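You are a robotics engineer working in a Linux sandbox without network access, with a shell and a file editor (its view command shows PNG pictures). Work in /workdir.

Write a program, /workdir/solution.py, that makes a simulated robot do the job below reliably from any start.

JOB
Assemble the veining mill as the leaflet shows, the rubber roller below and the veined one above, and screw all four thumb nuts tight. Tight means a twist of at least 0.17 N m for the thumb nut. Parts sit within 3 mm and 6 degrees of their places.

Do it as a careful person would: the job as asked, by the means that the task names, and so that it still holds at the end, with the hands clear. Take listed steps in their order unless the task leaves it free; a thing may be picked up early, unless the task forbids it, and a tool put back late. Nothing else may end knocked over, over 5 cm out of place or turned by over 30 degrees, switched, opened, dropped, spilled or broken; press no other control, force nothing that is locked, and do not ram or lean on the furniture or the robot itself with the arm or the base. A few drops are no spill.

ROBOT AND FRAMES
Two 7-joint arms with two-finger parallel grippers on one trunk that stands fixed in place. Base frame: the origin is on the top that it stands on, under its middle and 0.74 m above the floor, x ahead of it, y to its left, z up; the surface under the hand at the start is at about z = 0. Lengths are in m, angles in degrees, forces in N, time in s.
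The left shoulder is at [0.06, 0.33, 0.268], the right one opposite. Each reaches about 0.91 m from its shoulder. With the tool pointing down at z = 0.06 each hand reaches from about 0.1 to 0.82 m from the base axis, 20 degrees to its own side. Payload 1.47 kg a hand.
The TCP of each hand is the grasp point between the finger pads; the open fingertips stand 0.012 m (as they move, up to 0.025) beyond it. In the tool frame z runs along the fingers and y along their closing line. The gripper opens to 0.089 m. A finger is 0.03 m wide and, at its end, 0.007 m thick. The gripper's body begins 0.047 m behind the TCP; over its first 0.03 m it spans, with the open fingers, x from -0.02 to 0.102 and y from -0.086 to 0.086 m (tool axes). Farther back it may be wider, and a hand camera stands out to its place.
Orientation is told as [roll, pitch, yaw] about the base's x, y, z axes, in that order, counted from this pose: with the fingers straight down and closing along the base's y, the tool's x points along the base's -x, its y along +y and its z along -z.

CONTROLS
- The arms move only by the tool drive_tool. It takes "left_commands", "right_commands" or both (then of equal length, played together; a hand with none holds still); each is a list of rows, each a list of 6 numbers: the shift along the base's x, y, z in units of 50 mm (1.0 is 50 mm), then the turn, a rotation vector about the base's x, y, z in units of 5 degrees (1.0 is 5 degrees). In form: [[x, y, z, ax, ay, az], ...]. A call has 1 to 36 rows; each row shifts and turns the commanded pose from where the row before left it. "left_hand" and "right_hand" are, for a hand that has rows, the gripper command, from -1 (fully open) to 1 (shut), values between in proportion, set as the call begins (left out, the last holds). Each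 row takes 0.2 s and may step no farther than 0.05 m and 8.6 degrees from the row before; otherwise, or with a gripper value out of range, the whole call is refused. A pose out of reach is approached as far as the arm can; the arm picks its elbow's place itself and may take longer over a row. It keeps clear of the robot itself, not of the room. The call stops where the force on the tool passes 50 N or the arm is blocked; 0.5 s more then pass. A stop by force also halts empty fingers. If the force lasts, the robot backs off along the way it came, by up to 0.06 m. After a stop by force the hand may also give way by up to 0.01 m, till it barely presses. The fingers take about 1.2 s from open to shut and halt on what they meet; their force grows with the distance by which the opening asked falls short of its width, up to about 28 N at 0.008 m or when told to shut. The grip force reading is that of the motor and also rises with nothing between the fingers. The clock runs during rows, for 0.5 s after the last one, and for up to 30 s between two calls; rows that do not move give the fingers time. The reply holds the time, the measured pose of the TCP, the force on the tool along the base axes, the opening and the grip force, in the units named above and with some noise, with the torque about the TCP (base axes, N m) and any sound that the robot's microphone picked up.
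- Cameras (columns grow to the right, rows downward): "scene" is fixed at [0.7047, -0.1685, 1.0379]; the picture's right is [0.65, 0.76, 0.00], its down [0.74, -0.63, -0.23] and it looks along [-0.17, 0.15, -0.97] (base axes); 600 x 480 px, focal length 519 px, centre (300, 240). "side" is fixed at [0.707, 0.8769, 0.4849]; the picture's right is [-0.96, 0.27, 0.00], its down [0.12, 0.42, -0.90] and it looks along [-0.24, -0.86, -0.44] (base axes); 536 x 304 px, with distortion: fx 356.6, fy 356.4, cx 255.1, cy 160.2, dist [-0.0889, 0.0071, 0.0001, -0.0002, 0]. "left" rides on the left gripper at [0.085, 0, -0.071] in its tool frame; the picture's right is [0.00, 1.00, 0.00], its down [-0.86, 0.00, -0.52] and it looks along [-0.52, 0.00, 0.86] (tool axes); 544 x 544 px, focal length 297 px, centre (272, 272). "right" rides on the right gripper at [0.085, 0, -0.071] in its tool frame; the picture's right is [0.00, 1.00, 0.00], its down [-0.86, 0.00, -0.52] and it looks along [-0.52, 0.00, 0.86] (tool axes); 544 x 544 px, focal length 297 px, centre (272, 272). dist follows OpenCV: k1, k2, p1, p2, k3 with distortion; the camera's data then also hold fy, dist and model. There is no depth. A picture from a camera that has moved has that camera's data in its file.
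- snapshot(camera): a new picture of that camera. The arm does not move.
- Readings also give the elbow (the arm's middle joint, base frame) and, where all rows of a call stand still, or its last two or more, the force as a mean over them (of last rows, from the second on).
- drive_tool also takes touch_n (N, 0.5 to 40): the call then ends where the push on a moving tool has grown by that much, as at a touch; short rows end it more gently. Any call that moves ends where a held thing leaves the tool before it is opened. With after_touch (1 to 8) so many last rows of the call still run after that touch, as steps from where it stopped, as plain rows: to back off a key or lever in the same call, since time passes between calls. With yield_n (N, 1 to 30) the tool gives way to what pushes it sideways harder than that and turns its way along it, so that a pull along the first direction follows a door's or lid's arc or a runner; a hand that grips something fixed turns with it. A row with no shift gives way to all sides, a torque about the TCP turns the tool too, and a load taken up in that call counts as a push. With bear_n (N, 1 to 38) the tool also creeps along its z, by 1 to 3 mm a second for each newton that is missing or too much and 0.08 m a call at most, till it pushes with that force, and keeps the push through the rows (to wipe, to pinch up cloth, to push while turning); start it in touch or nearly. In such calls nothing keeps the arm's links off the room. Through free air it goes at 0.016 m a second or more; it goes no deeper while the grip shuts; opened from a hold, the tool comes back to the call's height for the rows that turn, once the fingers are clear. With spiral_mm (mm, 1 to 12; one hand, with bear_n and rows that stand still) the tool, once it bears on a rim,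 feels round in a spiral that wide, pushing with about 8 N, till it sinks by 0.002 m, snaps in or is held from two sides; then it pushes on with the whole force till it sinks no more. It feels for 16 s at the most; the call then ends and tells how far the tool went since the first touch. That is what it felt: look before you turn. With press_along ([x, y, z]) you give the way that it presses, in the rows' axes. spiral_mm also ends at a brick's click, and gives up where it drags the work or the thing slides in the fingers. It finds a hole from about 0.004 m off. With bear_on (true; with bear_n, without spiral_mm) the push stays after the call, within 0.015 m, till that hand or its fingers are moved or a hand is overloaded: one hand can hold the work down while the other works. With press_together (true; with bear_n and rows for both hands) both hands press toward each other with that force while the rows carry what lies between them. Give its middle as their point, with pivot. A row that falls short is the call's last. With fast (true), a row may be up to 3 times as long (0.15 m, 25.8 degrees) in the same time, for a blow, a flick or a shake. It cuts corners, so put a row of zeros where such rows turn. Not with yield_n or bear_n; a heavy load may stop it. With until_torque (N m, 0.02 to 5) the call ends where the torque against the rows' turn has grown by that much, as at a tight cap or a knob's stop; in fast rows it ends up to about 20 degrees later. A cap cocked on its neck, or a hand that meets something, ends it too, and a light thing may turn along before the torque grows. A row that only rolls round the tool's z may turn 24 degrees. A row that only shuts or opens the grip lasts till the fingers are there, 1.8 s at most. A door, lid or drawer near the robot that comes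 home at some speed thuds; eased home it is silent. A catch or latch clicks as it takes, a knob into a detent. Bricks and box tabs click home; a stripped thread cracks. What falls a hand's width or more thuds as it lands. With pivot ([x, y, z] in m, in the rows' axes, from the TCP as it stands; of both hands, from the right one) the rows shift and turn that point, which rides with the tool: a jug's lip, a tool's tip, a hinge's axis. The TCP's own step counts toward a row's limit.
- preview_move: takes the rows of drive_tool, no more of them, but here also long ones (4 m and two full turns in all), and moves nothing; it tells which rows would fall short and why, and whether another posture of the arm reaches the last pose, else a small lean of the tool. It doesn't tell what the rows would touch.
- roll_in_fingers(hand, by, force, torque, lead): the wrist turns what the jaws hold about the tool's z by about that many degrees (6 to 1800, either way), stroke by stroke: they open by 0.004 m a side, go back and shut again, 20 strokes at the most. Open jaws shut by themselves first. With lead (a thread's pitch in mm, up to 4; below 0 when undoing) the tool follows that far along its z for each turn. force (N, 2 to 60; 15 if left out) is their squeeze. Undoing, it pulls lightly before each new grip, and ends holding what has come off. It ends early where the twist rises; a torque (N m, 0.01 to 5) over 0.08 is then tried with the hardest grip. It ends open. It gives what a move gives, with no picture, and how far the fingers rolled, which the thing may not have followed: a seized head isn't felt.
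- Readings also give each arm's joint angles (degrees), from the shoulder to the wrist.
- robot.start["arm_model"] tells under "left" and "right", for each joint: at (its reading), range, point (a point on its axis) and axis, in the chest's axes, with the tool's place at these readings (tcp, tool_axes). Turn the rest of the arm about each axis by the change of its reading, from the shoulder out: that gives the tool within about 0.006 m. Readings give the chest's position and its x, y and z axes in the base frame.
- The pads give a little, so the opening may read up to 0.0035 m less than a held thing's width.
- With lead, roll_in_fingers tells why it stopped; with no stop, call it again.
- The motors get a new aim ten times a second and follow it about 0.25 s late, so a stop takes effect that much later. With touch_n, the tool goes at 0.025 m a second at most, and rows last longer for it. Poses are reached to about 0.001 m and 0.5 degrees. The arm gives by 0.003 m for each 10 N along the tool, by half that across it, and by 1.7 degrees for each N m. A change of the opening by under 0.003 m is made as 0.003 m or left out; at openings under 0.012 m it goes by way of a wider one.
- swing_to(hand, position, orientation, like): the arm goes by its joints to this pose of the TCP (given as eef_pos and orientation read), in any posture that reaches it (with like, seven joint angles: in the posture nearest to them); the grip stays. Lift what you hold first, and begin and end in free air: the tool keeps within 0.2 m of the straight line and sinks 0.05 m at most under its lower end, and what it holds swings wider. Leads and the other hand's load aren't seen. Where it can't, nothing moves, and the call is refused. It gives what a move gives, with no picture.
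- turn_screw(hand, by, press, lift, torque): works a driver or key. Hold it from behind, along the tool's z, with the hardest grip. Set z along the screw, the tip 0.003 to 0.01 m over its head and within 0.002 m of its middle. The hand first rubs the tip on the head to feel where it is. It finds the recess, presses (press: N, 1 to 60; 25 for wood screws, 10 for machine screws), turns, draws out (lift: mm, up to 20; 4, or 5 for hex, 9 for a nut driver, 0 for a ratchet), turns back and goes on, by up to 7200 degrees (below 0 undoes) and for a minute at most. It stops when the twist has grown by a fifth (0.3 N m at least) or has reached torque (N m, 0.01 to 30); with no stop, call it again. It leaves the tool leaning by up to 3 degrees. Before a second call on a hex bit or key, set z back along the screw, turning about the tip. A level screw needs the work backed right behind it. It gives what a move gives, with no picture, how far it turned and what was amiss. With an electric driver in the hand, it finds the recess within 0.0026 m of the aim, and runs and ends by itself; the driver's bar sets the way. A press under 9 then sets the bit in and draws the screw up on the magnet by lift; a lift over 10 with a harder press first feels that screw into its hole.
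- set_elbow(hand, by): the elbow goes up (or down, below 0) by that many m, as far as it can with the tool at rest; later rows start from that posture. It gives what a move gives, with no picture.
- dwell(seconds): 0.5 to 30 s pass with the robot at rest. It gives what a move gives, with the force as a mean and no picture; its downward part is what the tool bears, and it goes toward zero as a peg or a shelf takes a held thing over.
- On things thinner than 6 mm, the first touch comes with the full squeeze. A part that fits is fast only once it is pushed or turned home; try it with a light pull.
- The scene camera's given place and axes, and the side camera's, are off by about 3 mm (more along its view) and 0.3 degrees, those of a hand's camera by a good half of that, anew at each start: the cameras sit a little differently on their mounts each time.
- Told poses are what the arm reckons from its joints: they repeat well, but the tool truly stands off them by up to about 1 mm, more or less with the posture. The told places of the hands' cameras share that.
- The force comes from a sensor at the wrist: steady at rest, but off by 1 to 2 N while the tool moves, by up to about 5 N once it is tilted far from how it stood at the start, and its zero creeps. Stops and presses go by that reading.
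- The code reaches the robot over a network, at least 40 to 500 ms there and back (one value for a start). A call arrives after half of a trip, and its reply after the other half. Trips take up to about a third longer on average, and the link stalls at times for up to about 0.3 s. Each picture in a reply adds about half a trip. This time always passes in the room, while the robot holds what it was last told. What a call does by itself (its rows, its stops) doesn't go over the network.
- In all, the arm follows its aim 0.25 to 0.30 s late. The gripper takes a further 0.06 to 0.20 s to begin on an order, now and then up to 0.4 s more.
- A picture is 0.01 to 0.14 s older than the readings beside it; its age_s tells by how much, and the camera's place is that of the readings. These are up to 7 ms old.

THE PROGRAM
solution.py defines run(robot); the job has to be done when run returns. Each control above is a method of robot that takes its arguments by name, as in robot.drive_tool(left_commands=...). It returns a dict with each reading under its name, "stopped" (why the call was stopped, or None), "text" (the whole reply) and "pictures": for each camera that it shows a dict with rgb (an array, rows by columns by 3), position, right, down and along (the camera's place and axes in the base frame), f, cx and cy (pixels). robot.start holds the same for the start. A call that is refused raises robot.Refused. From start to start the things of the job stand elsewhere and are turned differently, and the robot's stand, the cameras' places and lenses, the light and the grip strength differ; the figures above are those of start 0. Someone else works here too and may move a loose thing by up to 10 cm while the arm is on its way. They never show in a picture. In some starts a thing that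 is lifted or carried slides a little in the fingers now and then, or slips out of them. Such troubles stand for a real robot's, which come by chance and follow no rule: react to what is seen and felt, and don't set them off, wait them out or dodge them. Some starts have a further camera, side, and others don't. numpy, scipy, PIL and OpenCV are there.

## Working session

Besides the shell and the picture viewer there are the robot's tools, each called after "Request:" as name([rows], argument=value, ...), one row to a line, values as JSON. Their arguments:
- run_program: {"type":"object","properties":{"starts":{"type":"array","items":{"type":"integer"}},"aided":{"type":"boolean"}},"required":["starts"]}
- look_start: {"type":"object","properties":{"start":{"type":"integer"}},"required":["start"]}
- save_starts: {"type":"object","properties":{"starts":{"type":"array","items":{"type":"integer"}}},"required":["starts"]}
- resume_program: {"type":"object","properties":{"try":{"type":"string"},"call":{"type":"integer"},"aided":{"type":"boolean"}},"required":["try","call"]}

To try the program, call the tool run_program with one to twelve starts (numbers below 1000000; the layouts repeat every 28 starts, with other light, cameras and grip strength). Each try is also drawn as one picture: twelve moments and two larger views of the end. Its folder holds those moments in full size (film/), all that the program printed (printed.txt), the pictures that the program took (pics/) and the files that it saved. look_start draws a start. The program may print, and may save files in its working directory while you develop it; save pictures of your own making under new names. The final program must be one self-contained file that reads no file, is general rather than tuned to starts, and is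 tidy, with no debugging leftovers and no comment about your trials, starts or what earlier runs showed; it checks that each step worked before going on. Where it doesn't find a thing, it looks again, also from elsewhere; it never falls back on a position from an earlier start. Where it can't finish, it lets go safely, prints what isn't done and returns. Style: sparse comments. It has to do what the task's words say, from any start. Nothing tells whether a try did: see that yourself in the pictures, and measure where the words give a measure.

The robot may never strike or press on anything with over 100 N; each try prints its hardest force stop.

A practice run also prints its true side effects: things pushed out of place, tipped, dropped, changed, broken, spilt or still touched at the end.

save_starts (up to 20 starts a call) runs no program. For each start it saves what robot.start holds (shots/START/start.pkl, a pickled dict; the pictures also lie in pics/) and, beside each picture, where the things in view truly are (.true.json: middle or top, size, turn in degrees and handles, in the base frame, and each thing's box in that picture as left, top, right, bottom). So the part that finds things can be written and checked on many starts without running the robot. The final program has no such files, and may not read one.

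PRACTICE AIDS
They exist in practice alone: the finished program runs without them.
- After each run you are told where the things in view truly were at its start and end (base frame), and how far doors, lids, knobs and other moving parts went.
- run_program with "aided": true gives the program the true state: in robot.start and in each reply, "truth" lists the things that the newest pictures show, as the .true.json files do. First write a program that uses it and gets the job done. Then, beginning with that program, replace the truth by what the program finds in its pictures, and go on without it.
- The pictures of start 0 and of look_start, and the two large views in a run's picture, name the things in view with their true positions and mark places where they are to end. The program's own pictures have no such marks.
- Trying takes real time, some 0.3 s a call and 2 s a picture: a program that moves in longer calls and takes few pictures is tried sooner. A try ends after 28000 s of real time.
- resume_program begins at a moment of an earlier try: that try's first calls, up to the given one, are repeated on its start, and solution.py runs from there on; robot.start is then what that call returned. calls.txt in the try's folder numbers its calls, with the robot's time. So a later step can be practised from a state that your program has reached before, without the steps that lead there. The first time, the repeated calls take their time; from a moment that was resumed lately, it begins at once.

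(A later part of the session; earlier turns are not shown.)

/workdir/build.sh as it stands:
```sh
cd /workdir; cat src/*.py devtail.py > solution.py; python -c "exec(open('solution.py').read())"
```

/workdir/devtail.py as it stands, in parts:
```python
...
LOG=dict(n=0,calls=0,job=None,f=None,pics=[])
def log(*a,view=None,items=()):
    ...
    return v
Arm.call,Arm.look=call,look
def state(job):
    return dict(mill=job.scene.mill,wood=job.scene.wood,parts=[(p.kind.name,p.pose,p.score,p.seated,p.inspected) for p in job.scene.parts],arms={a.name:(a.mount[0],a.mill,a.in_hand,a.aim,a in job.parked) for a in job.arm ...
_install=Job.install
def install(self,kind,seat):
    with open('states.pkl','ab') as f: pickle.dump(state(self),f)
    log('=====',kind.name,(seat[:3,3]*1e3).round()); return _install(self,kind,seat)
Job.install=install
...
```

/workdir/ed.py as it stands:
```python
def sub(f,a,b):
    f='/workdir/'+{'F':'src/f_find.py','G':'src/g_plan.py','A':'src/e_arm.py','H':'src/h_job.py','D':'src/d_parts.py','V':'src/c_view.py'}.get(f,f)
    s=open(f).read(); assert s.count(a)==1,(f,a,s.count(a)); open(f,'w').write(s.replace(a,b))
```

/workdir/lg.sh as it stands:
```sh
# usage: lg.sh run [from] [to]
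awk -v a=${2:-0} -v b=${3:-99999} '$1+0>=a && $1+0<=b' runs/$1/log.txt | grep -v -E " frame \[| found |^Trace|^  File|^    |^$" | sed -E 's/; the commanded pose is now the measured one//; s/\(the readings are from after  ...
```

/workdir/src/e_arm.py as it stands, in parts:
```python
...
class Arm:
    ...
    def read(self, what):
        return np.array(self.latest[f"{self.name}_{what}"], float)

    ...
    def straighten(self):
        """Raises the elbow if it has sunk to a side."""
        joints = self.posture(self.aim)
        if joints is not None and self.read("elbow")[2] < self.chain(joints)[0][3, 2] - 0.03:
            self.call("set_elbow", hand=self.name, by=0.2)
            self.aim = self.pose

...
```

Request:
run_program(starts=[153,150,159], aided=true)

```text
start 153: the program ran to its end; ended at 36 s after 11 calls; force stops 0; side effects: none; picture: runs/046_start153/film.png
truly, at the start (base frame, m): feed plate middle [0.611, -0.155, 0.036], turned -111.0 degrees; bottom bearing middle [0.635, 0.405, 0.022], turned -173.0 degrees; middle bearing middle [0.351, -0.125, 0.03], turned -111.0 degrees; top bearing middle [0.293, 0.311, 0.02], turned 56.0 degrees; spring pad middle [0.31, 0.146, 0.015], turned -17.0 degrees; yoke bar middle [0.534, 0.318, 0.014], turned 119.0 degrees; feed plate middle [0.446, 0.155, 0.036], turned 12.0 degrees; bottom bearing middle [0.462, 0.34, 0.022], turned -110.0 degrees; middle bearing middle [0.408, 0.278, 0.03], turned -65.0 degrees; top bearing middle [0.538, 0.093, 0.02], turned -64.0 degrees; spring pad middle [0.542, 0.171, 0.015], turned -62.0 degrees; yoke bar middle [0.311, 0.387, 0.014], turned -96.0 degrees; rubber roller middle [0.496, -0.32, 0.029], turned 96.0 degrees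; veined roller middle [0.362, -0.281, 0.033], turned -158.0 degrees; thumb nut middle [0.48, 0.424, 0.017], turned -90.0 degrees; thumb nut middle [0.622, 0.264, 0.017], turned -74.0 degrees
truly, at the end (base frame, m): feed plate middle [0.611, -0.155, 0.036], turned -111.0 degrees; bottom bearing middle [0.635, 0.405, 0.022], turned -173.0 degrees; middle bearing middle [0.351, -0.125, 0.03], turned -111.0 degrees; top bearing middle [0.293, 0.311, 0.02], turned 56.0 degrees; spring pad middle [0.31, 0.146, 0.015], turned -17.0 degrees; yoke bar middle [0.534, 0.318, 0.014], turned 119.0 degrees; feed plate middle [0.446, 0.155, 0.036], turned 12.0 degrees; bottom bearing middle [0.462, 0.34, 0.022], turned -110.0 degrees; middle bearing middle [0.408, 0.278, 0.03], turned -65.0 degrees; top bearing middle [0.538, 0.093, 0.02], turned -64.0 degrees; spring pad middle [0.542, 0.171, 0.015], turned -62.0 degrees; yoke bar middle [0.311, 0.387, 0.014], turned -96.0 degrees; rubber roller middle [0.493, -0.32, 0.029], turned 96.0 degrees; veined roller middle [0.361, -0.279, 0.033], turned -159.0 degrees; thumb nut middle [0.48, 0.424, 0.017], turned -90.0 degrees; thumb nut middle [0.622, 0.264, 0.017], turned -74.0 degrees

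start 150: the program ran to its end; ended at 39 s after 11 calls; force stops 0; side effects: none; picture: runs/046_start150/film.png
truly, at the start (base frame, m): feed plate middle [0.613, -0.138, 0.036], turned -109.0 degrees; bottom bearing middle [0.521, 0.191, 0.022], turned -143.0 degrees; middle bearing middle [0.316, 0.046, 0.03], turned 3.0 degrees; top bearing middle [0.583, 0.317, 0.02], turned 180.0 degrees; spring pad middle [0.452, 0.186, 0.015], turned -163.0 degrees; yoke bar middle [0.386, 0.174, 0.014], turned 147.0 degrees; feed plate middle [0.575, 0.075, 0.036], turned 90.0 degrees; bottom bearing middle [0.632, -0.018, 0.022], turned -2.0 degrees; middle bearing middle [0.608, 0.418, 0.03], turned 133.0 degrees; top bearing middle [0.274, 0.362, 0.017], turned 26.0 degrees; spring pad middle [0.63, 0.356, 0.015], turned -126.0 degrees; yoke bar middle [0.544, 0.414, 0.014], turned 42.0 degrees; rubber roller middle [0.572, -0.255, 0.029], turned -147.0 degrees; veined roller middle [0.415, -0.234, 0.043], turned 90.0 degrees; thumb nut middle [0.196, 0.448, 0.008], turned -3.0 degrees; thumb nut middle [0.534, 0.348, 0.017], turned -135.0 degrees
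truly, at the end (base frame, m): feed plate middle [0.613, -0.138, 0.036], turned -109.0 degrees; bottom bearing middle [0.521, 0.191, 0.022], turned -143.0 degrees; middle bearing middle [0.316, 0.046, 0.03], turned 3.0 degrees; top bearing middle [0.583, 0.317, 0.02], turned 180.0 degrees; spring pad middle [0.452, 0.186, 0.015], turned -163.0 degrees; yoke bar middle [0.386, 0.174, 0.014], turned 147.0 degrees; feed plate middle [0.575, 0.075, 0.036], turned 90.0 degrees; bottom bearing middle [0.632, -0.018, 0.022], turned -2.0 degrees; middle bearing middle [0.608, 0.418, 0.03], turned 133.0 degrees; top bearing middle [0.274, 0.362, 0.017], turned 26.0 degrees; spring pad middle [0.63, 0.356, 0.015], turned -126.0 degrees; yoke bar middle [0.544, 0.414, 0.014], turned 42.0 degrees; rubber roller middle [0.573, -0.258, 0.029], turned -148.0 degrees; veined roller middle [0.415, -0.234, 0.043], turned 90.0 degrees; thumb nut middle [0.196, 0.448, 0.008], turned -3.0 degrees; thumb nut middle [0.534, 0.348, 0.017], turned -135.0 degrees

start 159: the program ran to its end; ended at 34 s after 11 calls; force stops 0; side effects: none; picture: runs/046_start159/film.png
truly, at the start (base frame, m): feed plate middle [0.612, -0.343, 0.036], turned -128.0 degrees; bottom bearing middle [0.513, 0.13, 0.022], turned 1.0 degrees; middle bearing middle [0.346, 0.133, 0.03], turned 39.0 degrees; top bearing middle [0.625, 0.219, 0.02], turned -18.0 degrees; spring pad middle [0.324, -0.083, 0.015], turned -87.0 degrees; yoke bar middle [0.286, 0.326, 0.014], turned -6.0 degrees; feed plate middle [0.557, 0.254, 0.036], turned 58.0 degrees; bottom bearing middle [0.603, 0.389, 0.019], turned 169.0 degrees; middle bearing middle [0.408, 0.143, 0.03], turned 140.0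 degrees; top bearing middle [0.489, 0.342, 0.02], turned 176.0 degrees; spring pad middle [0.618, 0.088, 0.015], turned 9.0 degrees; yoke bar middle [0.566, 0.319, 0.014], turned -89.0 degrees; rubber roller middle [0.599, -0.161, 0.029], turned 118.0 degrees; veined roller middle [0.367, -0.324, 0.033], turned -3.0 degrees; thumb nut middle [0.488, 0.232, 0.017], turned 93.0 degrees; thumb nut middle [0.313, 0.229, 0.017], turned 179.0 degrees
truly, at the end (base frame, m): feed plate middle [0.612, -0.343, 0.036], turned -128.0 degrees; bottom bearing middle [0.513, 0.13, 0.022], turned 1.0 degrees; middle bearing middle [0.346, 0.133, 0.03], turned 39.0 degrees; top bearing middle [0.625, 0.219, 0.02], turned -18.0 degrees; spring pad middle [0.324, -0.083, 0.015], turned -87.0 degrees; yoke bar middle [0.286, 0.326, 0.014], turned -6.0 degrees; feed plate middle [0.557, 0.254, 0.036], turned 58.0 degrees; bottom bearing middle [0.603, 0.389, 0.019], turned 169.0 degrees; middle bearing middle [0.408, 0.143, 0.03], turned 140.0 degrees; top bearing middle [0.489, 0.342, 0.02], turned 176.0 degrees; spring pad middle [0.618, 0.088, 0.015], turned 9.0 degrees; yoke bar middle [0.566, 0.319, 0.014], turned -89.0 degrees; rubber roller middle [0.599, -0.161, 0.029], turned 118.0 degrees; veined roller middle [0.367, -0.321, 0.033], turned -3.0 degrees; thumb nut middle [0.488, 0.232, 0.017], turned 93.0 degrees; thumb nut middle [0.313, 0.229, 0.017], turned 179.0 degrees
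```

```bash
cd /workdir; for d in runs/046_*; do echo $d; W=200 sh lg.sh $(basename $d); done
```

```text
runs/046_start150
 0 0.0 straighten right [ 0.0928 -0.3972 0.556 ] [ 0.0552 -0.3323 0.5656] 0 [ 0.0928 -0.3972 0.556 ] [83.3,-18.7,-50.6,119,-15,73.7,-141.5] 
 1 3.8 straighten left [-0.01 0.443 0.5352] [-0.0475 0.3791 0.5414] 0 [-0.01 0.443 0.5352] [51.3,-35.9,-17.9,124.6,-10.4,90,-143.3] 
 3 7.7 straighten left [-0.0508 0.3308 0.544 ] [-0.0514 0.3303 0.5442] 0 [-0.0508 0.3308 0.544 ] [-2.7,-32,-7,130.9,-3.6,80.9,-8] 
 5 21.2 lowered None [-0.0021 0.1591 0.504 ] [-53.4,-38.5,78.9,115,38.8,77.2,-77.7] 
 6 23.0 straighten left [-0.0021 0.1591 0.504 ] [0.0902 0.3023 0.5629] 1 [0.06 0.2668 0.5591] [-37,-10,75.5,117.3,10.8,65.6,-56.3] 
 7 25.9 parked [-0.0511 0.3301 0.5439] [-3.1,-32,-6.8,130.9,-3.5,81.1,-8.5] 
 7 25.9 straighten right [-0.0571 -0.3297 0.5421] [-0.0564 -0.3301 0.5421] 0 [-0.0571 -0.3297 0.5421] [0.1,-33.3,-0.2,132,0.1,81.3,-0.1] 
 9 32.5 lowered None [ 0.239 -0.3749 0.5022] [-30.5,37.8,94,108.9,-38.9,77.7,164.6] 
 10 34.5 straighten right [ 0.239 -0.3749 0.5022] [ 0.1072 -0.2814 0.5578] 1 [ 0.1221 -0.295 0.557 ] [-7.2,5.4,54.9,111.2,-5,65.8,139.7] 
 11 38.5 parked [-0.057 -0.333 0.5422] [1.1,-33.3,-0.7,132,-0.5,81.2,0.3] 
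runs/046_start153
 0 0.0 straighten right [ 0.046 -0.39 0.559] [ 0.0205 -0.3565 0.562 ] 0 [ 0.046 -0.39 0.559] [59.7,-20.9,-20.7,114.9,-7.3,84.9,-139] 
 1 3.6 straighten left [0.0201 0.4099 0.5519] [-0.0079 0.3696 0.5554] 0 [0.0201 0.4099 0.5519] [53.2,-27,-17.4,120.7,-7.8,85.3,-141.8] 
 3 7.1 straighten left [-0.0508 0.3309 0.5441] [-0.0515 0.3305 0.5442] 0 [-0.0508 0.3309 0.5441] [-2.6,-32,-7.1,130.9,-3.9,81,-8.1] 
 5 20.5 lowered None [-0.0021 0.163 0.5058] [-52.8,-37.6,78.8,115.2,37.9,76.5,-77.2] 
 6 22.1 straighten left [-0.0021 0.163 0.5058] [0.0899 0.3031 0.5632] 1 [0.0728 0.284 0.5621] [-24.2,-5.7,64.4,117.7,5.6,64.9,-52.3] 
 7 25.1 parked [-0.0511 0.3299 0.544 ] [-3,-31.9,-6.7,130.8,-3.6,81,-8.3] 
 7 25.1 straighten right [-0.0569 -0.333 0.542 ] [-0.0563 -0.3299 0.5422] 0 [-0.0569 -0.333 0.542 ] [1,-33.4,-0.7,132.1,-0.3,81.1,0.4] 
 9 31.1 lowered None [ 0.239 -0.3752 0.5018] [-30.6,37.8,94,109,-38.7,77.3,164.3] 
 10 32.8 straighten right [ 0.239 -0.3752 0.5018] [ 0.1073 -0.2814 0.5581] 1 [ 0.1242 -0.2961 0.5571] [-8.7,5.7,56.5,111.1,-5.2,66,139.7] 
 11 36.4 parked [-0.056 -0.3331 0.542 ] [1,-33.2,-0.9,131.9,-0.2,81.2,0.4] 
runs/046_start159
 0 0.0 straighten right [ 0.0741 -0.4679 0.531 ] [ 0.0116 -0.3469 0.561 ] 0 [ 0.0741 -0.4679 0.531 ] [79.2,-33.5,-49,128.8,-25.4,76,-138.1] 
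 1 3.6 straighten left [0.049 0.356 0.5641] [0.0403 0.3447 0.5644] 0 [0.049 0.356 0.5641] [48.2,-15.2,-9.8,120.2,-2.7,74.7,-140.5] 
 3 7.2 straighten left [-0.0512 0.3301 0.5441] [-0.0514 0.3302 0.5438] 0 [-0.0512 0.3301 0.5441] [-3.2,-32,-6.6,130.8,-3.4,81.1,-8.2] 
 5 19.2 lowered None [-0.0009 0.1651 0.508 ] [-52.8,-36.9,79.1,115.2,37.5,76.3,-76.6] 
 6 21.1 straighten left [-0.0009 0.1651 0.508 ] [0.0899 0.3028 0.5627] 1 [0.0819 0.293 0.5631] [-7.3,-3.4,48.6,117.6,3,64.6,-50] 
 7 23.1 parked [-0.0521 0.3298 0.5441] [-3.2,-32.1,-6.7,131.1,-3.6,80.8,-8.3] 
 7 23.1 straighten right [-0.056 -0.3299 0.5419] [-0.0563 -0.3302 0.5417] 0 [-0.056 -0.3299 0.5419] [0.1,-33.2,0,131.9,-0.1,81.2,0] 
 9 29.1 lowered None [ 0.2459 -0.378 0.4951] [-30.4,40,95,108.8,-40.7,78.6,165.7] 
 10 30.6 straighten right [ 0.2459 -0.378 0.4951] [ 0.1072 -0.2819 0.5577] 1 [ 0.1571 -0.324 0.5489] [-28.4,14.7,80.4,110.8,-15.7,67.6,147.6] 
 11 34.4 parked [-0.0559 -0.3281 0.5419] [-0.7,-33.1,0.5,131.8,0.2,81.4,-0.5] 
```

```bash
cd /workdir && python - <<'E'
from ed import sub
sub('A','[0][3, 2] - 0.03:','[0][3, 2] - 0.04:')
s=open('devtail.py').read()
s=s.replace("Arm.call,Arm.look=call,look","""Arm.call,Arm.look=call,look
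_st=Arm.straighten
def _straighten(self):
    n=LOG['calls']; _st(self)
    if LOG['calls']>n: log('STOP straightened',self.name,self.read('joint angles').tolist())
Arm.straighten=_straighten
import warnings; warnings.filterwarnings('ignore','Gimbal')""")
open('devtail.py','w').write(s)
E
python final.py; sh build.sh; cp -r src bak/src_047
```

```text
long [] lines 1800 log []
```

Request:
run_program(starts=[162,163,164,165,166,167,168,169,170,171,172,173])

```text
start 162: the program ran to its end; ended at 1800 s after 766 calls; force stops 0; side effects: none; picture: runs/047_start162/film.png
truly, at the start (base frame, m): feed plate middle [0.334, -0.195, 0.036], turned 56.0 degrees; bottom bearing middle [0.633, 0.061, 0.022], turned -62.0 degrees; middle bearing middle [0.633, -0.023, 0.03], turned 21.0 degrees; top bearing middle [0.562, 0.296, 0.02], turned 38.0 degrees; spring pad middle [0.635, 0.141, 0.015], turned -11.0 degrees; yoke bar middle [0.612, 0.442, 0.009], turned -79.0 degrees; feed plate middle [0.405, 0.2, 0.036], turned 53.0 degrees; bottom bearing middle [0.482, 0.445, 0.017], turned 73.0 degrees; middle bearing middle [0.634, 0.279, 0.03], turned -55.0 degrees; top bearing middle [0.277, 0.304, 0.017], turned 109.0 degrees; spring pad middle [0.307, 0.409, 0.015], turned -123.0 degrees; yoke bar middle [0.449, 0.324, 0.014], turned -102.0 degrees; rubber roller middle [0.553, -0.144, 0.029], turned -31.0 degrees; veined roller middle [0.415, -0.234, 0.043], turned 90.0 degrees; thumb nut middle [0.567, 0.129, 0.017], turned 91.0 degrees; thumb nut middle [0.497, 0.132, 0.017], turned 96.0 degrees
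truly, at the end (base frame, m): feed plate middle [0.381, 0.021, 0.05], turned 90.0 degrees; bottom bearing middle [0.425, -0.038, 0.036], turned -90.0 degrees; middle bearing middle [0.425, 0.079, 0.07], turned 90.0 degrees; top bearing middle [0.425, -0.038, 0.102], turned 90.0 degrees; spring pad middle [0.425, 0.078, 0.112], turned -38.0 degrees; yoke bar middle [0.425, 0.078, 0.123], turned 90.0 degrees; feed plate middle [0.469, 0.02, 0.05], turned 90.0 degrees; bottom bearing middle [0.425, 0.078, 0.036], turned -90.0 degrees; middle bearing middle [0.425, -0.037, 0.07], turned -90.0 degrees; top bearing middle [0.425, 0.079, 0.102], turned 90.0 degrees; spring pad middle [0.424, -0.038, 0.112], turned -168.0 degrees; yoke bar middle [0.425, -0.038, 0.123], turned -90.0 degrees; rubber roller middle [0.426, 0.021, 0.049], turned 90.0 degrees; veined roller middle [0.425, 0.033, 0.091], turned 90.0 degrees; thumb nut middle [0.451, -0.038, 0.135], turned 38.0 degrees; thumb nut middle [0.399, 0.078, 0.135], turned -3.0 degrees
undone []

start 163: the program ran to its end; ended at 1883 s after 743 calls; force stops 0; side effects: none; picture: runs/047_start163/film.png
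truly, at the start (base frame, m): feed plate middle [0.623, -0.259, 0.036], turned -110.0 degrees; bottom bearing middle [0.484, 0.218, 0.022], turned 138.0 degrees; middle bearing middle [0.297, 0.24, 0.03], turned -61.0 degrees; top bearing middle [0.325, -0.138, 0.02], turned -7.0 degrees; spring pad middle [0.327, 0.01, 0.015], turned 127.0 degrees; yoke bar middle [0.397, 0.182, 0.014], turned 99.0 degrees; feed plate middle [0.554, -0.154, 0.036], turned 132.0 degrees; bottom bearing middle [0.47, 0.39, 0.019], turned 0.0 degrees; middle bearing middle [0.626, 0.06, 0.03], turned -13.0 degrees; top bearing middle [0.47, 0.167, 0.02], turned -86.0 degrees; spring pad middle [0.525, -0.035, 0.015], turned 27.0 degrees; yoke bar middle [0.452, 0.305, 0.014], turned 160.0 degrees; rubber roller middle [0.535, -0.295, 0.033], turned 90.0 degrees; veined roller middle [0.415, -0.284, 0.043], turned 90.0 degrees; thumb nut middle [0.403, 0.232, 0.017], turned -153.0 degrees; thumb nut middle [0.277, 0.291, 0.011], turned -176.0 degrees
truly, at the end (base frame, m): feed plate middle [0.469, -0.031, 0.05], turned -90.0 degrees; bottom bearing middle [0.425, -0.089, 0.036], turned 90.0 degrees; middle bearing middle [0.425, 0.028, 0.07], turned -90.0 degrees; top bearing middle [0.425, 0.028, 0.102], turned -90.0 degrees; spring pad middle [0.425, 0.028, 0.112], turned -174.0 degrees; yoke bar middle [0.426, 0.027, 0.123], turned 90.0 degrees; feed plate middle [0.381, -0.03, 0.05], turned 90.0 degrees; bottom bearing middle [0.425, 0.028, 0.036], turned -90.0 degrees; middle bearing middle [0.425, -0.088, 0.07], turned -90.0 degrees; top bearing middle [0.425, -0.088, 0.102], turned -90.0 degrees; spring pad middle [0.425, -0.088, 0.112], turned 44.0 degrees; yoke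 bar middle [0.425, -0.089, 0.123], turned -90.0 degrees; rubber roller middle [0.425, -0.03, 0.049], turned 90.0 degrees; veined roller middle [0.425, -0.018, 0.091], turned 90.0 degrees; thumb nut middle [0.451, -0.088, 0.135], turned -179.0 degrees; thumb nut middle [0.451, 0.028, 0.135], turned 165.0 degrees
undone []

start 164: the program ran to its end; ended at 1871 s after 783 calls; force stops 0; side effects: none; picture: runs/047_start164/film.png
truly, at the start (base frame, m): feed plate middle [0.632, -0.129, 0.036], turned -82.0 degrees; bottom bearing middle [0.514, -0.116, 0.022], turned -75.0 degrees; middle bearing middle [0.643, 0.353, 0.026], turned 54.0 degrees; top bearing middle [0.355, 0.36, 0.02], turned -177.0 degrees; spring pad middle [0.65, 0.127, 0.008], turned 12.0 degrees; yoke bar middle [0.437, 0.279, 0.014], turned 62.0 degrees; feed plate middle [0.613, 0.256, 0.036], turned 139.0 degrees; bottom bearing middle [0.555, 0.409, 0.022], turned -119.0 degrees; middle bearing middle [0.427, 0.394, 0.03], turned 153.0 degrees; top bearing middle [0.503, 0.149, 0.02], turned 158.0 degrees; spring pad middle [0.551, 0.312, 0.015], turned 122.0 degrees; yoke bar middle [0.283, 0.408, 0.013], turned 131.0 degrees; rubber roller middle [0.601, -0.26, 0.029], turned -125.0 degrees; veined roller middle [0.45, -0.297, 0.033], turned -88.0 degrees; thumb nut middle [0.31, 0.294, 0.017], turned 77.0 degrees; thumb nut middle [0.621, 0.047, 0.017], turned 173.0 degrees
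truly, at the end (base frame, m): feed plate middle [0.38, 0.02, 0.05], turned -90.0 degrees; bottom bearing middle [0.424, 0.078, 0.036], turned -90.0 degrees; middle bearing middle [0.424, 0.079, 0.07], turned 90.0 degrees; top bearing middle [0.424, 0.079, 0.102], turned 90.0 degrees; spring pad middle [0.424, 0.078, 0.112], turned 89.0 degrees; yoke bar middle [0.424, -0.038, 0.123], turned 90.0 degrees; feed plate middle [0.468, 0.02, 0.05], turned 90.0 degrees; bottom bearing middle [0.424, -0.038, 0.036], turned -90.0 degrees; middle bearing middle [0.424, -0.038, 0.07], turned 90.0 degrees; top bearing middle [0.424, -0.037, 0.102], turned 90.0 degrees; spring pad middle [0.424, -0.038, 0.112], turned 170.0 degrees; yoke bar middle [0.424, 0.078, 0.123], turned 90.0 degrees; rubber roller middle [0.424, 0.02, 0.049], turned 90.0 degrees; veined roller middle [0.425, 0.033, 0.091], turned 90.0 degrees; thumb nut middle [0.45, -0.038, 0.135], turned -19.0 degrees; thumb nut middle [0.45, 0.078, 0.135], turned -153.0 degrees
undone []

start 165: the program ran to its end; ended at 1991 s after 895 calls; force stops 0; side effects: none; picture: runs/047_start165/film.png
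truly, at the start (base frame, m): feed plate middle [0.617, -0.019, 0.036], turned -7.0 degrees; bottom bearing middle [0.505, -0.106, 0.022], turned 43.0 degrees; middle bearing middle [0.521, 0.005, 0.03], turned 175.0 degrees; top bearing middle [0.388, 0.161, 0.02], turned -64.0 degrees; spring pad middle [0.578, 0.289, 0.015], turned 3.0 degrees; yoke bar middle [0.535, 0.285, 0.014], turned 0.0 degrees; feed plate middle [0.575, -0.124, 0.036], turned -142.0 degrees; bottom bearing middle [0.395, 0.254, 0.022], turned 3.0 degrees; middle bearing middle [0.611, 0.18, 0.03], turned 165.0 degrees; top bearing middle [0.346, 0.273, 0.02], turned 70.0 degrees; spring pad middle [0.433, 0.313, 0.015], turned 100.0 degrees; yoke bar middle [0.477, 0.397, 0.014], turned 16.0 degrees; rubber roller middle [0.603, -0.305, 0.029], turned 97.0 degrees; veined roller middle [0.415, -0.234, 0.043], turned 90.0 degrees; thumb nut middle [0.475, 0.157, 0.017], turned 61.0 degrees; thumb nut middle [0.606, 0.354, 0.017], turned -120.0 degrees
truly, at the end (base frame, m): feed plate middle [0.468, 0.02, 0.05], turned 90.0 degrees; bottom bearing middle [0.425, 0.078, 0.036], turned 90.0 degrees; middle bearing middle [0.424, 0.078, 0.07], turned 90.0 degrees; top bearing middle [0.424, -0.038, 0.102], turned -90.0 degrees; spring pad middle [0.424, 0.078, 0.112], turned -25.0 degrees; yoke bar middle [0.424, -0.038, 0.123], turned 90.0 degrees; feed plate middle [0.381, 0.021, 0.05], turned -90.0 degrees; bottom bearing middle [0.424, -0.038, 0.036], turned -90.0 degrees; middle bearing middle [0.424, -0.038, 0.07], turned -90.0 degrees; top bearing middle [0.424, 0.078, 0.102], turned 90.0 degrees; spring pad middle [0.424, -0.038, 0.112], turned 75.0 degrees; yoke bar middle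 [0.425, 0.078, 0.123], turned 90.0 degrees; rubber roller middle [0.424, 0.019, 0.049], turned -90.0 degrees; veined roller middle [0.424, 0.033, 0.091], turned 90.0 degrees; thumb nut middle [0.45, -0.038, 0.135], turned -49.0 degrees; thumb nut middle [0.398, -0.038, 0.135], turned -143.0 degrees
undone []

start 166: the program ran to its end; ended at 3504 s after 2080 calls; force stops 10, the hardest at 50 N; side effects: none; picture: runs/047_start166/film.png
truly, at the start (base frame, m): feed plate middle [0.618, -0.013, 0.036], turned -142.0 degrees; bottom bearing middle [0.486, 0.253, 0.022], turned 147.0 degrees; middle bearing middle [0.563, 0.308, 0.03], turned -139.0 degrees; top bearing middle [0.532, 0.11, 0.02], turned 149.0 degrees; spring pad middle [0.454, -0.122, 0.015], turned -140.0 degrees; yoke bar middle [0.529, 0.412, 0.014], turned 162.0 degrees; feed plate middle [0.607, 0.102, 0.036], turned 28.0 degrees; bottom bearing middle [0.495, 0.183, 0.022], turned 159.0 degrees; middle bearing middle [0.421, 0.256, 0.03], turned -106.0 degrees; top bearing middle [0.342, 0.371, 0.02], turned -130.0 degrees; spring pad middle [0.45, 0.132, 0.015], turned -78.0 degrees; yoke bar middle [0.429, 0.364, 0.014], turned -105.0 degrees; rubber roller middle [0.603, -0.166, 0.029], turned 68.0 degrees; veined roller middle [0.363, -0.172, 0.033], turned -113.0 degrees; thumb nut middle [0.623, 0.38, 0.017], turned -122.0 degrees; thumb nut middle [0.645, 0.319, 0.009], turned -174.0 degrees
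truly, at the end (base frame, m): feed plate middle [0.431, 0.057, 0.05], turned -66.0 degrees; bottom bearing middle [0.428, -0.121, 0.022], turned -8.0 degrees; middle bearing middle [0.564, 0.31, 0.03], turned -139.0 degrees; top bearing middle [0.533, 0.112, 0.02], turned 149.0 degrees; spring pad middle [0.506, -0.119, 0.015], turned -139.0 degrees; yoke bar middle [0.53, 0.414, 0.014], turned 162.0 degrees; feed plate middle [0.386, 0.027, 0.05], turned -88.0 degrees; bottom bearing middle [0.422, -0.068, 0.021], turned -23.0 degrees; middle bearing middle [0.422, 0.258, 0.03], turned -106.0 degrees; top bearing middle [0.343, 0.373, 0.02], turned -130.0 degrees; spring pad middle [0.448, 0.137, 0.015], turned -87.0 degrees; yoke bar middle [0.43, 0.366, 0.014], turned -105.0 degrees; rubber roller middle [0.613, -0.168, 0.029], turned 68.0 degrees; veined roller middle [0.47, -0.247, 0.033], turned -79.0 degrees; thumb nut middle [0.624, 0.382, 0.017], turned -122.0 degrees; thumb nut middle [0.647, 0.32, 0.009], turned 180.0 degrees
undone ['2 x bottom bearing not fitted', '1 x rubber roller not fitted', '2 x middle bearing not fitted', '1 x veined roller not fitted', '2 x top bearing not fitted', '2 x spring pad not fitted', '2 x yoke bar not fitted', '4 x thumb nut not fitted']
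nstall(self,kind,seat)
                                                            ~~~~~~~~^^^^^^^^^^^^^^^^
  File "solution.py", line 1787, in install
    raise Trouble(f"a {kind.name} could not be fitted: {reason}")
<run_path>.Trouble: a bottom bearing could not be fitted: the part does not go in

start 167: the program ran to its end; ended at 1788 s after 776 calls; force stops 0; side effects: none; picture: runs/047_start167/film.png
truly, at the start (base frame, m): feed plate middle [0.598, -0.234, 0.036], turned -87.0 degrees; bottom bearing middle [0.543, 0.452, 0.012], turned -110.0 degrees; middle bearing middle [0.383, 0.212, 0.03], turned 46.0 degrees; top bearing middle [0.528, -0.09, 0.02], turned 172.0 degrees; spring pad middle [0.526, 0.01, 0.015], turned -113.0 degrees; yoke bar middle [0.307, 0.364, 0.014], turned -5.0 degrees; feed plate middle [0.536, 0.237, 0.036], turned -122.0 degrees; bottom bearing middle [0.547, 0.149, 0.022], turned -77.0 degrees; middle bearing middle [0.618, 0.292, 0.03], turned 23.0 degrees; top bearing middle [0.615, 0.221, 0.02], turned -81.0 degrees; spring pad middle [0.327, 0.085, 0.015], turned -147.0 degrees; yoke bar middle [0.435, 0.416, 0.014], turned 140.0 degrees; rubber roller middle [0.562, -0.369, 0.029], turned -13.0 degrees; veined roller middle [0.392, -0.249, 0.033], turned -2.0 degrees; thumb nut middle [0.606, 0.15, 0.017], turned -150.0 degrees; thumb nut middle [0.399, 0.152, 0.017], turned 140.0 degrees
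truly, at the end (base frame, m): feed plate middle [0.469, 0.02, 0.05], turned -90.0 degrees; bottom bearing middle [0.425, 0.078, 0.036], turned 90.0 degrees; middle bearing middle [0.425, 0.078, 0.07], turned 90.0 degrees; top bearing middle [0.425, 0.078, 0.102], turned -90.0 degrees; spring pad middle [0.425, 0.078, 0.112], turned -116.0 degrees; yoke bar middle [0.424, -0.038, 0.123], turned -90.0 degrees; feed plate middle [0.381, 0.02, 0.05], turned -90.0 degrees; bottom bearing middle [0.425, -0.038, 0.036], turned -90.0 degrees; middle bearing middle [0.425, -0.038, 0.07], turned 90.0 degrees; top bearing middle [0.425, -0.038, 0.102], turned -91.0 degrees; spring pad middle [0.424, -0.038, 0.112], turned -88.0 degrees; yoke bar middle [0.424, 0.078, 0.123], turned 90.0 degrees; rubber roller middle [0.425, 0.021, 0.049], turned 90.0 degrees; veined roller middle [0.426, 0.033, 0.091], turned 90.0 degrees; thumb nut middle [0.399, -0.038, 0.135], turned 119.0 degrees; thumb nut middle [0.451, 0.078, 0.135], turned 75.0 degrees
undone []

start 168: the program ran to its end; ended at 1894 s after 737 calls; force stops 0; side effects: none; picture: runs/047_start168/film.png
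truly, at the start (base frame, m): feed plate middle [0.475, -0.294, 0.036], turned 54.0 degrees; bottom bearing middle [0.613, 0.19, 0.022], turned -36.0 degrees; middle bearing middle [0.368, 0.407, 0.03], turned 125.0 degrees; top bearing middle [0.327, 0.062, 0.02], turned 36.0 degrees; spring pad middle [0.522, 0.117, 0.015], turned -145.0 degrees; yoke bar middle [0.634, 0.345, 0.014], turned -22.0 degrees; feed plate middle [0.602, 0.082, 0.036], turned 34.0 degrees; bottom bearing middle [0.56, 0.425, 0.022], turned 114.0 degrees; middle bearing middle [0.393, 0.202, 0.03], turned 99.0 degrees; top bearing middle [0.321, 0.198, 0.02], turned -13.0 degrees; spring pad middle [0.292, 0.318, 0.015], turned 29.0 degrees; yoke bar middle [0.433, 0.385, 0.014], turned 36.0 degrees; rubber roller middle [0.478, -0.129, 0.029], turned -4.0 degrees; veined roller middle [0.622, -0.225, 0.033], turned 103.0 degrees; thumb nut middle [0.579, 0.34, 0.017], turned 158.0 degrees; thumb nut middle [0.311, 0.366, 0.017], turned -17.0 degrees
truly, at the end (base frame, m): feed plate middle [0.469, 0.02, 0.05], turned 90.0 degrees; bottom bearing middle [0.425, 0.078, 0.036], turned 90.0 degrees; middle bearing middle [0.425, 0.078, 0.07], turned 90.0 degrees; top bearing middle [0.425, -0.038, 0.102], turned 90.0 degrees; spring pad middle [0.424, 0.078, 0.112], turned -161.0 degrees; yoke bar middle [0.426, 0.078, 0.123], turned -90.0 degrees; feed plate middle [0.381, 0.02, 0.05], turned 90.0 degrees; bottom bearing middle [0.425, -0.038, 0.036], turned 90.0 degrees; middle bearing middle [0.425, -0.038, 0.07], turned 90.0 degrees; top bearing middle [0.425, 0.078, 0.102], turned -90.0 degrees; spring pad middle [0.424, -0.038, 0.112], turned 40.0 degrees; yoke bar middle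 [0.424, -0.038, 0.123], turned 90.0 degrees; rubber roller middle [0.424, 0.02, 0.049], turned -90.0 degrees; veined roller middle [0.424, 0.033, 0.091], turned 90.0 degrees; thumb nut middle [0.451, 0.078, 0.135], turned 123.0 degrees; thumb nut middle [0.451, -0.038, 0.135], turned -133.0 degrees
undone []

start 169: the program ran to its end; ended at 1435 s after 680 calls; force stops 0; side effects: none; picture: runs/047_start169/film.png
truly, at the start (base frame, m): feed plate middle [0.626, -0.137, 0.036], turned -62.0 degrees; bottom bearing middle [0.619, 0.334, 0.022], turned -180.0 degrees; middle bearing middle [0.523, 0.379, 0.03], turned 65.0 degrees; top bearing middle [0.346, 0.434, 0.017], turned -150.0 degrees; spring pad middle [0.382, 0.352, 0.015], turned -80.0 degrees; yoke bar middle [0.518, 0.048, 0.014], turned 172.0 degrees; feed plate middle [0.355, 0.265, 0.036], turned 115.0 degrees; bottom bearing middle [0.278, 0.266, 0.02], turned 136.0 degrees; middle bearing middle [0.275, 0.339, 0.026], turned 67.0 degrees; top bearing middle [0.611, 0.219, 0.02], turned 171.0 degrees; spring pad middle [0.451, 0.339, 0.015], turned 101.0 degrees; yoke bar middle [0.298, 0.437, 0.012], turned -12.0 degrees; rubber roller middle [0.535, -0.245, 0.033], turned 90.0 degrees; veined roller middle [0.373, -0.303, 0.033], turned 99.0 degrees; thumb nut middle [0.455, 0.444, 0.012], turned 176.0 degrees; thumb nut middle [0.645, 0.038, 0.009], turned 35.0 degrees
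truly, at the end (base frame, m): feed plate middle [0.469, 0.02, 0.05], turned -90.0 degrees; bottom bearing middle [0.425, -0.038, 0.036], turned 90.0 degrees; middle bearing middle [0.425, -0.038, 0.07], turned 90.0 degrees; top bearing middle [0.425, 0.078, 0.102], turned 90.0 degrees; spring pad middle [0.425, 0.078, 0.112], turned -124.0 degrees; yoke bar middle [0.425, -0.038, 0.124], turned -90.0 degrees; feed plate middle [0.381, 0.02, 0.05], turned 90.0 degrees; bottom bearing middle [0.425, 0.078, 0.036], turned 90.0 degrees; middle bearing middle [0.425, 0.078, 0.07], turned 90.0 degrees; top bearing middle [0.425, -0.038, 0.102], turned 90.0 degrees; spring pad middle [0.425, -0.038, 0.112], turned 119.0 degrees; yoke bar middle [0.298, 0.437, 0.012], turned -12.0 degrees; rubber roller middle [0.425, 0.02, 0.049], turned 90.0 degrees; veined roller middle [0.425, 0.033, 0.091], turned 90.0 degrees; thumb nut middle [0.455, 0.444, 0.012], turned 176.0 degrees; thumb nut middle [0.645, 0.038, 0.009], turned 35.0 degrees
undone ['1 x yoke bar not fitted', '4 x thumb nut not fitted']
_install(self,kind,seat)
                                                            ~~~~~~~~^^^^^^^^^^^^^^^^
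  File "solution.py", line 1787, in install
    raise Trouble(f"a {kind.name} could not be fitted: {reason}")
<run_path>.Trouble: a yoke bar could not be fitted: there is no room to take it

start 170: the program ran to its end; ended at 2308 s after 879 calls; force stops 0; side effects: none; picture: runs/047_start170/film.png
truly, at the start (base frame, m): feed plate middle [0.348, -0.243, 0.036], turned 167.0 degrees; bottom bearing middle [0.508, 0.289, 0.022], turned -68.0 degrees; middle bearing middle [0.429, 0.209, 0.03], turned -109.0 degrees; top bearing middle [0.431, 0.16, 0.02], turned -119.0 degrees; spring pad middle [0.626, 0.248, 0.015], turned -42.0 degrees; yoke bar middle [0.336, 0.182, 0.014], turned 5.0 degrees; feed plate middle [0.611, 0.063, 0.036], turned -133.0 degrees; bottom bearing middle [0.584, 0.296, 0.022], turned 111.0 degrees; middle bearing middle [0.404, 0.267, 0.03], turned -173.0 degrees; top bearing middle [0.298, 0.389, 0.02], turned -117.0 degrees; spring pad middle [0.515, 0.42, 0.015], turned -92.0 degrees; yoke bar middle [0.6, 0.41, 0.014], turned -86.0 degrees; rubber roller middle [0.579, -0.164, 0.029], turned 119.0 degrees; veined roller middle [0.46, -0.321, 0.029], turned -92.0 degrees; thumb nut middle [0.324, 0.269, 0.017], turned -152.0 degrees; thumb nut middle [0.356, 0.444, 0.012], turned -179.0 degrees
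truly, at the end (base frame, m): feed plate middle [0.381, 0.02, 0.05], turned -90.0 degrees; bottom bearing middle [0.425, 0.078, 0.036], turned -91.0 degrees; middle bearing middle [0.425, 0.078, 0.07], turned -90.0 degrees; top bearing middle [0.425, -0.038, 0.102], turned -90.0 degrees; spring pad middle [0.424, -0.038, 0.112], turned -154.0 degrees; yoke bar middle [0.425, 0.077, 0.123], turned 90.0 degrees; feed plate middle [0.469, 0.02, 0.05], turned -90.0 degrees; bottom bearing middle [0.425, -0.038, 0.036], turned 90.0 degrees; middle bearing middle [0.425, -0.038, 0.07], turned 90.0 degrees; top bearing middle [0.425, 0.078, 0.102], turned -90.0 degrees; spring pad middle [0.424, 0.078, 0.112], turned -144.0 degrees; yoke bar middle [0.424, -0.038, 0.123], turned -91.0 degrees; rubber roller middle [0.425, 0.02, 0.049], turned -90.0 degrees; veined roller middle [0.424, 0.033, 0.091], turned 90.0 degrees; thumb nut middle [0.399, -0.038, 0.135], turned 95.0 degrees; thumb nut middle [0.399, 0.078, 0.135], turned -20.0 degrees
undone []

start 171: the program ran to its end; ended at 1989 s after 868 calls; force stops 0; side effects: none; picture: runs/047_start171/film.png
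truly, at the start (base frame, m): feed plate middle [0.411, -0.114, 0.036], turned -24.0 degrees; bottom bearing middle [0.606, 0.391, 0.022], turned -27.0 degrees; middle bearing middle [0.524, 0.15, 0.03], turned -138.0 degrees; top bearing middle [0.634, 0.203, 0.02], turned -27.0 degrees; spring pad middle [0.497, 0.32, 0.015], turned 43.0 degrees; yoke bar middle [0.305, 0.296, 0.014], turned -73.0 degrees; feed plate middle [0.536, 0.392, 0.036], turned -49.0 degrees; bottom bearing middle [0.412, 0.388, 0.022], turned 36.0 degrees; middle bearing middle [0.537, 0.052, 0.03], turned -1.0 degrees; top bearing middle [0.399, 0.161, 0.02], turned -54.0 degrees; spring pad middle [0.445, 0.445, 0.008], turned 12.0 degrees; yoke bar middle [0.322, 0.403, 0.014], turned -30.0 degrees; rubber roller middle [0.594, -0.243, 0.029], turned 67.0 degrees; veined roller middle [0.428, -0.261, 0.033], turned 136.0 degrees; thumb nut middle [0.331, 0.174, 0.017], turned 51.0 degrees; thumb nut middle [0.451, 0.331, 0.017], turned -121.0 degrees
truly, at the end (base frame, m): feed plate middle [0.468, 0.02, 0.05], turned 90.0 degrees; bottom bearing middle [0.424, -0.038, 0.036], turned -90.0 degrees; middle bearing middle [0.424, -0.038, 0.07], turned -90.0 degrees; top bearing middle [0.425, -0.038, 0.102], turned -90.0 degrees; spring pad middle [0.425, -0.038, 0.112], turned 16.0 degrees; yoke bar middle [0.425, -0.038, 0.123], turned 90.0 degrees; feed plate middle [0.38, 0.02, 0.05], turned -90.0 degrees; bottom bearing middle [0.425, 0.078, 0.036], turned -90.0 degrees; middle bearing middle [0.425, 0.078, 0.07], turned -90.0 degrees; top bearing middle [0.425, 0.078, 0.102], turned -90.0 degrees; spring pad middle [0.425, 0.078, 0.112], turned 27.0 degrees; yoke bar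 middle [0.425, 0.077, 0.123], turned 90.0 degrees; rubber roller middle [0.425, 0.02, 0.049], turned 90.0 degrees; veined roller middle [0.425, 0.033, 0.091], turned 90.0 degrees; thumb nut middle [0.451, -0.038, 0.135], turned 31.0 degrees; thumb nut middle [0.399, 0.078, 0.135], turned 66.0 degrees
undone []

start 172: the program ran to its end; ended at 2099 s after 864 calls; force stops 0; side effects: none; picture: runs/047_start172/film.png
truly, at the start (base frame, m): feed plate middle [0.566, 0.196, 0.036], turned -76.0 degrees; bottom bearing middle [0.516, 0.323, 0.022], turned 93.0 degrees; middle bearing middle [0.639, 0.289, 0.026], turned -103.0 degrees; top bearing middle [0.431, 0.236, 0.02], turned -92.0 degrees; spring pad middle [0.625, 0.166, 0.015], turned 99.0 degrees; yoke bar middle [0.317, 0.265, 0.014], turned -73.0 degrees; feed plate middle [0.599, -0.103, 0.036], turned -155.0 degrees; bottom bearing middle [0.35, 0.385, 0.022], turned 137.0 degrees; middle bearing middle [0.326, 0.198, 0.03], turned 117.0 degrees; top bearing middle [0.536, 0.444, 0.015], turned -88.0 degrees; spring pad middle [0.269, 0.379, 0.008], turned 165.0 degrees; yoke bar middle [0.398, 0.424, 0.014], turned 4.0 degrees; rubber roller middle [0.592, -0.304, 0.029], turned -67.0 degrees; veined roller middle [0.453, -0.166, 0.033], turned 90.0 degrees; thumb nut middle [0.356, 0.327, 0.017], turned 83.0 degrees; thumb nut middle [0.627, 0.392, 0.017], turned 106.0 degrees
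truly, at the end (base frame, m): feed plate middle [0.381, 0.02, 0.05], turned -90.0 degrees; bottom bearing middle [0.425, 0.078, 0.036], turned 90.0 degrees; middle bearing middle [0.425, -0.038, 0.07], turned -90.0 degrees; top bearing middle [0.425, -0.038, 0.102], turned -90.0 degrees; spring pad middle [0.424, -0.038, 0.112], turned 5.0 degrees; yoke bar middle [0.425, 0.078, 0.123], turned -90.0 degrees; feed plate middle [0.469, 0.02, 0.05], turned 90.0 degrees; bottom bearing middle [0.425, -0.038, 0.036], turned 89.0 degrees; middle bearing middle [0.425, 0.078, 0.07], turned 90.0 degrees; top bearing middle [0.425, 0.078, 0.102], turned -90.0 degrees; spring pad middle [0.425, 0.078, 0.112], turned -178.0 degrees; yoke bar middle [0.425, -0.039, 0.123], turned -91.0 degrees; rubber roller middle [0.425, 0.019, 0.049], turned -90.0 degrees; veined roller middle [0.425, 0.032, 0.091], turned 90.0 degrees; thumb nut middle [0.399, 0.078, 0.135], turned 57.0 degrees; thumb nut middle [0.399, -0.038, 0.135], turned -42.0 degrees
undone []

start 173: the program ran to its end; ended at 1939 s after 792 calls; force stops 0; side effects: none; picture: runs/047_start173/film.png
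truly, at the start (base frame, m): feed plate middle [0.561, -0.141, 0.036], turned -82.0 degrees; bottom bearing middle [0.624, 0.237, 0.022], turned 145.0 degrees; middle bearing middle [0.523, 0.045, 0.03], turned 176.0 degrees; top bearing middle [0.641, 0.324, 0.019], turned 47.0 degrees; spring pad middle [0.328, 0.025, 0.015], turned 159.0 degrees; yoke bar middle [0.422, 0.241, 0.014], turned 126.0 degrees; feed plate middle [0.439, -0.121, 0.036], turned -44.0 degrees; bottom bearing middle [0.632, 0.051, 0.022], turned 53.0 degrees; middle bearing middle [0.35, 0.29, 0.03], turned 153.0 degrees; top bearing middle [0.391, 0.16, 0.02], turned 14.0 degrees; spring pad middle [0.364, 0.439, 0.01], turned 11.0 degrees; yoke bar middle [0.627, 0.401, 0.014], turned -26.0 degrees; rubber roller middle [0.337, -0.161, 0.029], turned -83.0 degrees; veined roller middle [0.525, -0.25, 0.033], turned 19.0 degrees; thumb nut middle [0.496, 0.428, 0.017], turned -2.0 degrees; thumb nut middle [0.36, 0.363, 0.017], turned 167.0 degrees
truly, at the end (base frame, m): feed plate middle [0.381, 0.02, 0.05], turned -90.0 degrees; bottom bearing middle [0.424, -0.038, 0.036], turned 90.0 degrees; middle bearing middle [0.424, -0.038, 0.07], turned 90.0 degrees; top bearing middle [0.425, 0.078, 0.102], turned 90.0 degrees; spring pad middle [0.424, -0.038, 0.112], turned -18.0 degrees; yoke bar middle [0.424, -0.038, 0.123], turned -91.0 degrees; feed plate middle [0.469, 0.02, 0.05], turned 90.0 degrees; bottom bearing middle [0.425, 0.078, 0.036], turned 90.0 degrees; middle bearing middle [0.425, 0.078, 0.07], turned 90.0 degrees; top bearing middle [0.424, -0.038, 0.102], turned -90.0 degrees; spring pad middle [0.424, 0.078, 0.112], turned -96.0 degrees; yoke bar middle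 [0.425, 0.077, 0.123], turned 90.0 degrees; rubber roller middle [0.425, 0.02, 0.049], turned 90.0 degrees; veined roller middle [0.424, 0.033, 0.091], turned 90.0 degrees; thumb nut middle [0.451, -0.038, 0.135], turned -56.0 degrees; thumb nut middle [0.399, -0.038, 0.135], turned -48.0 degrees
undone []
```

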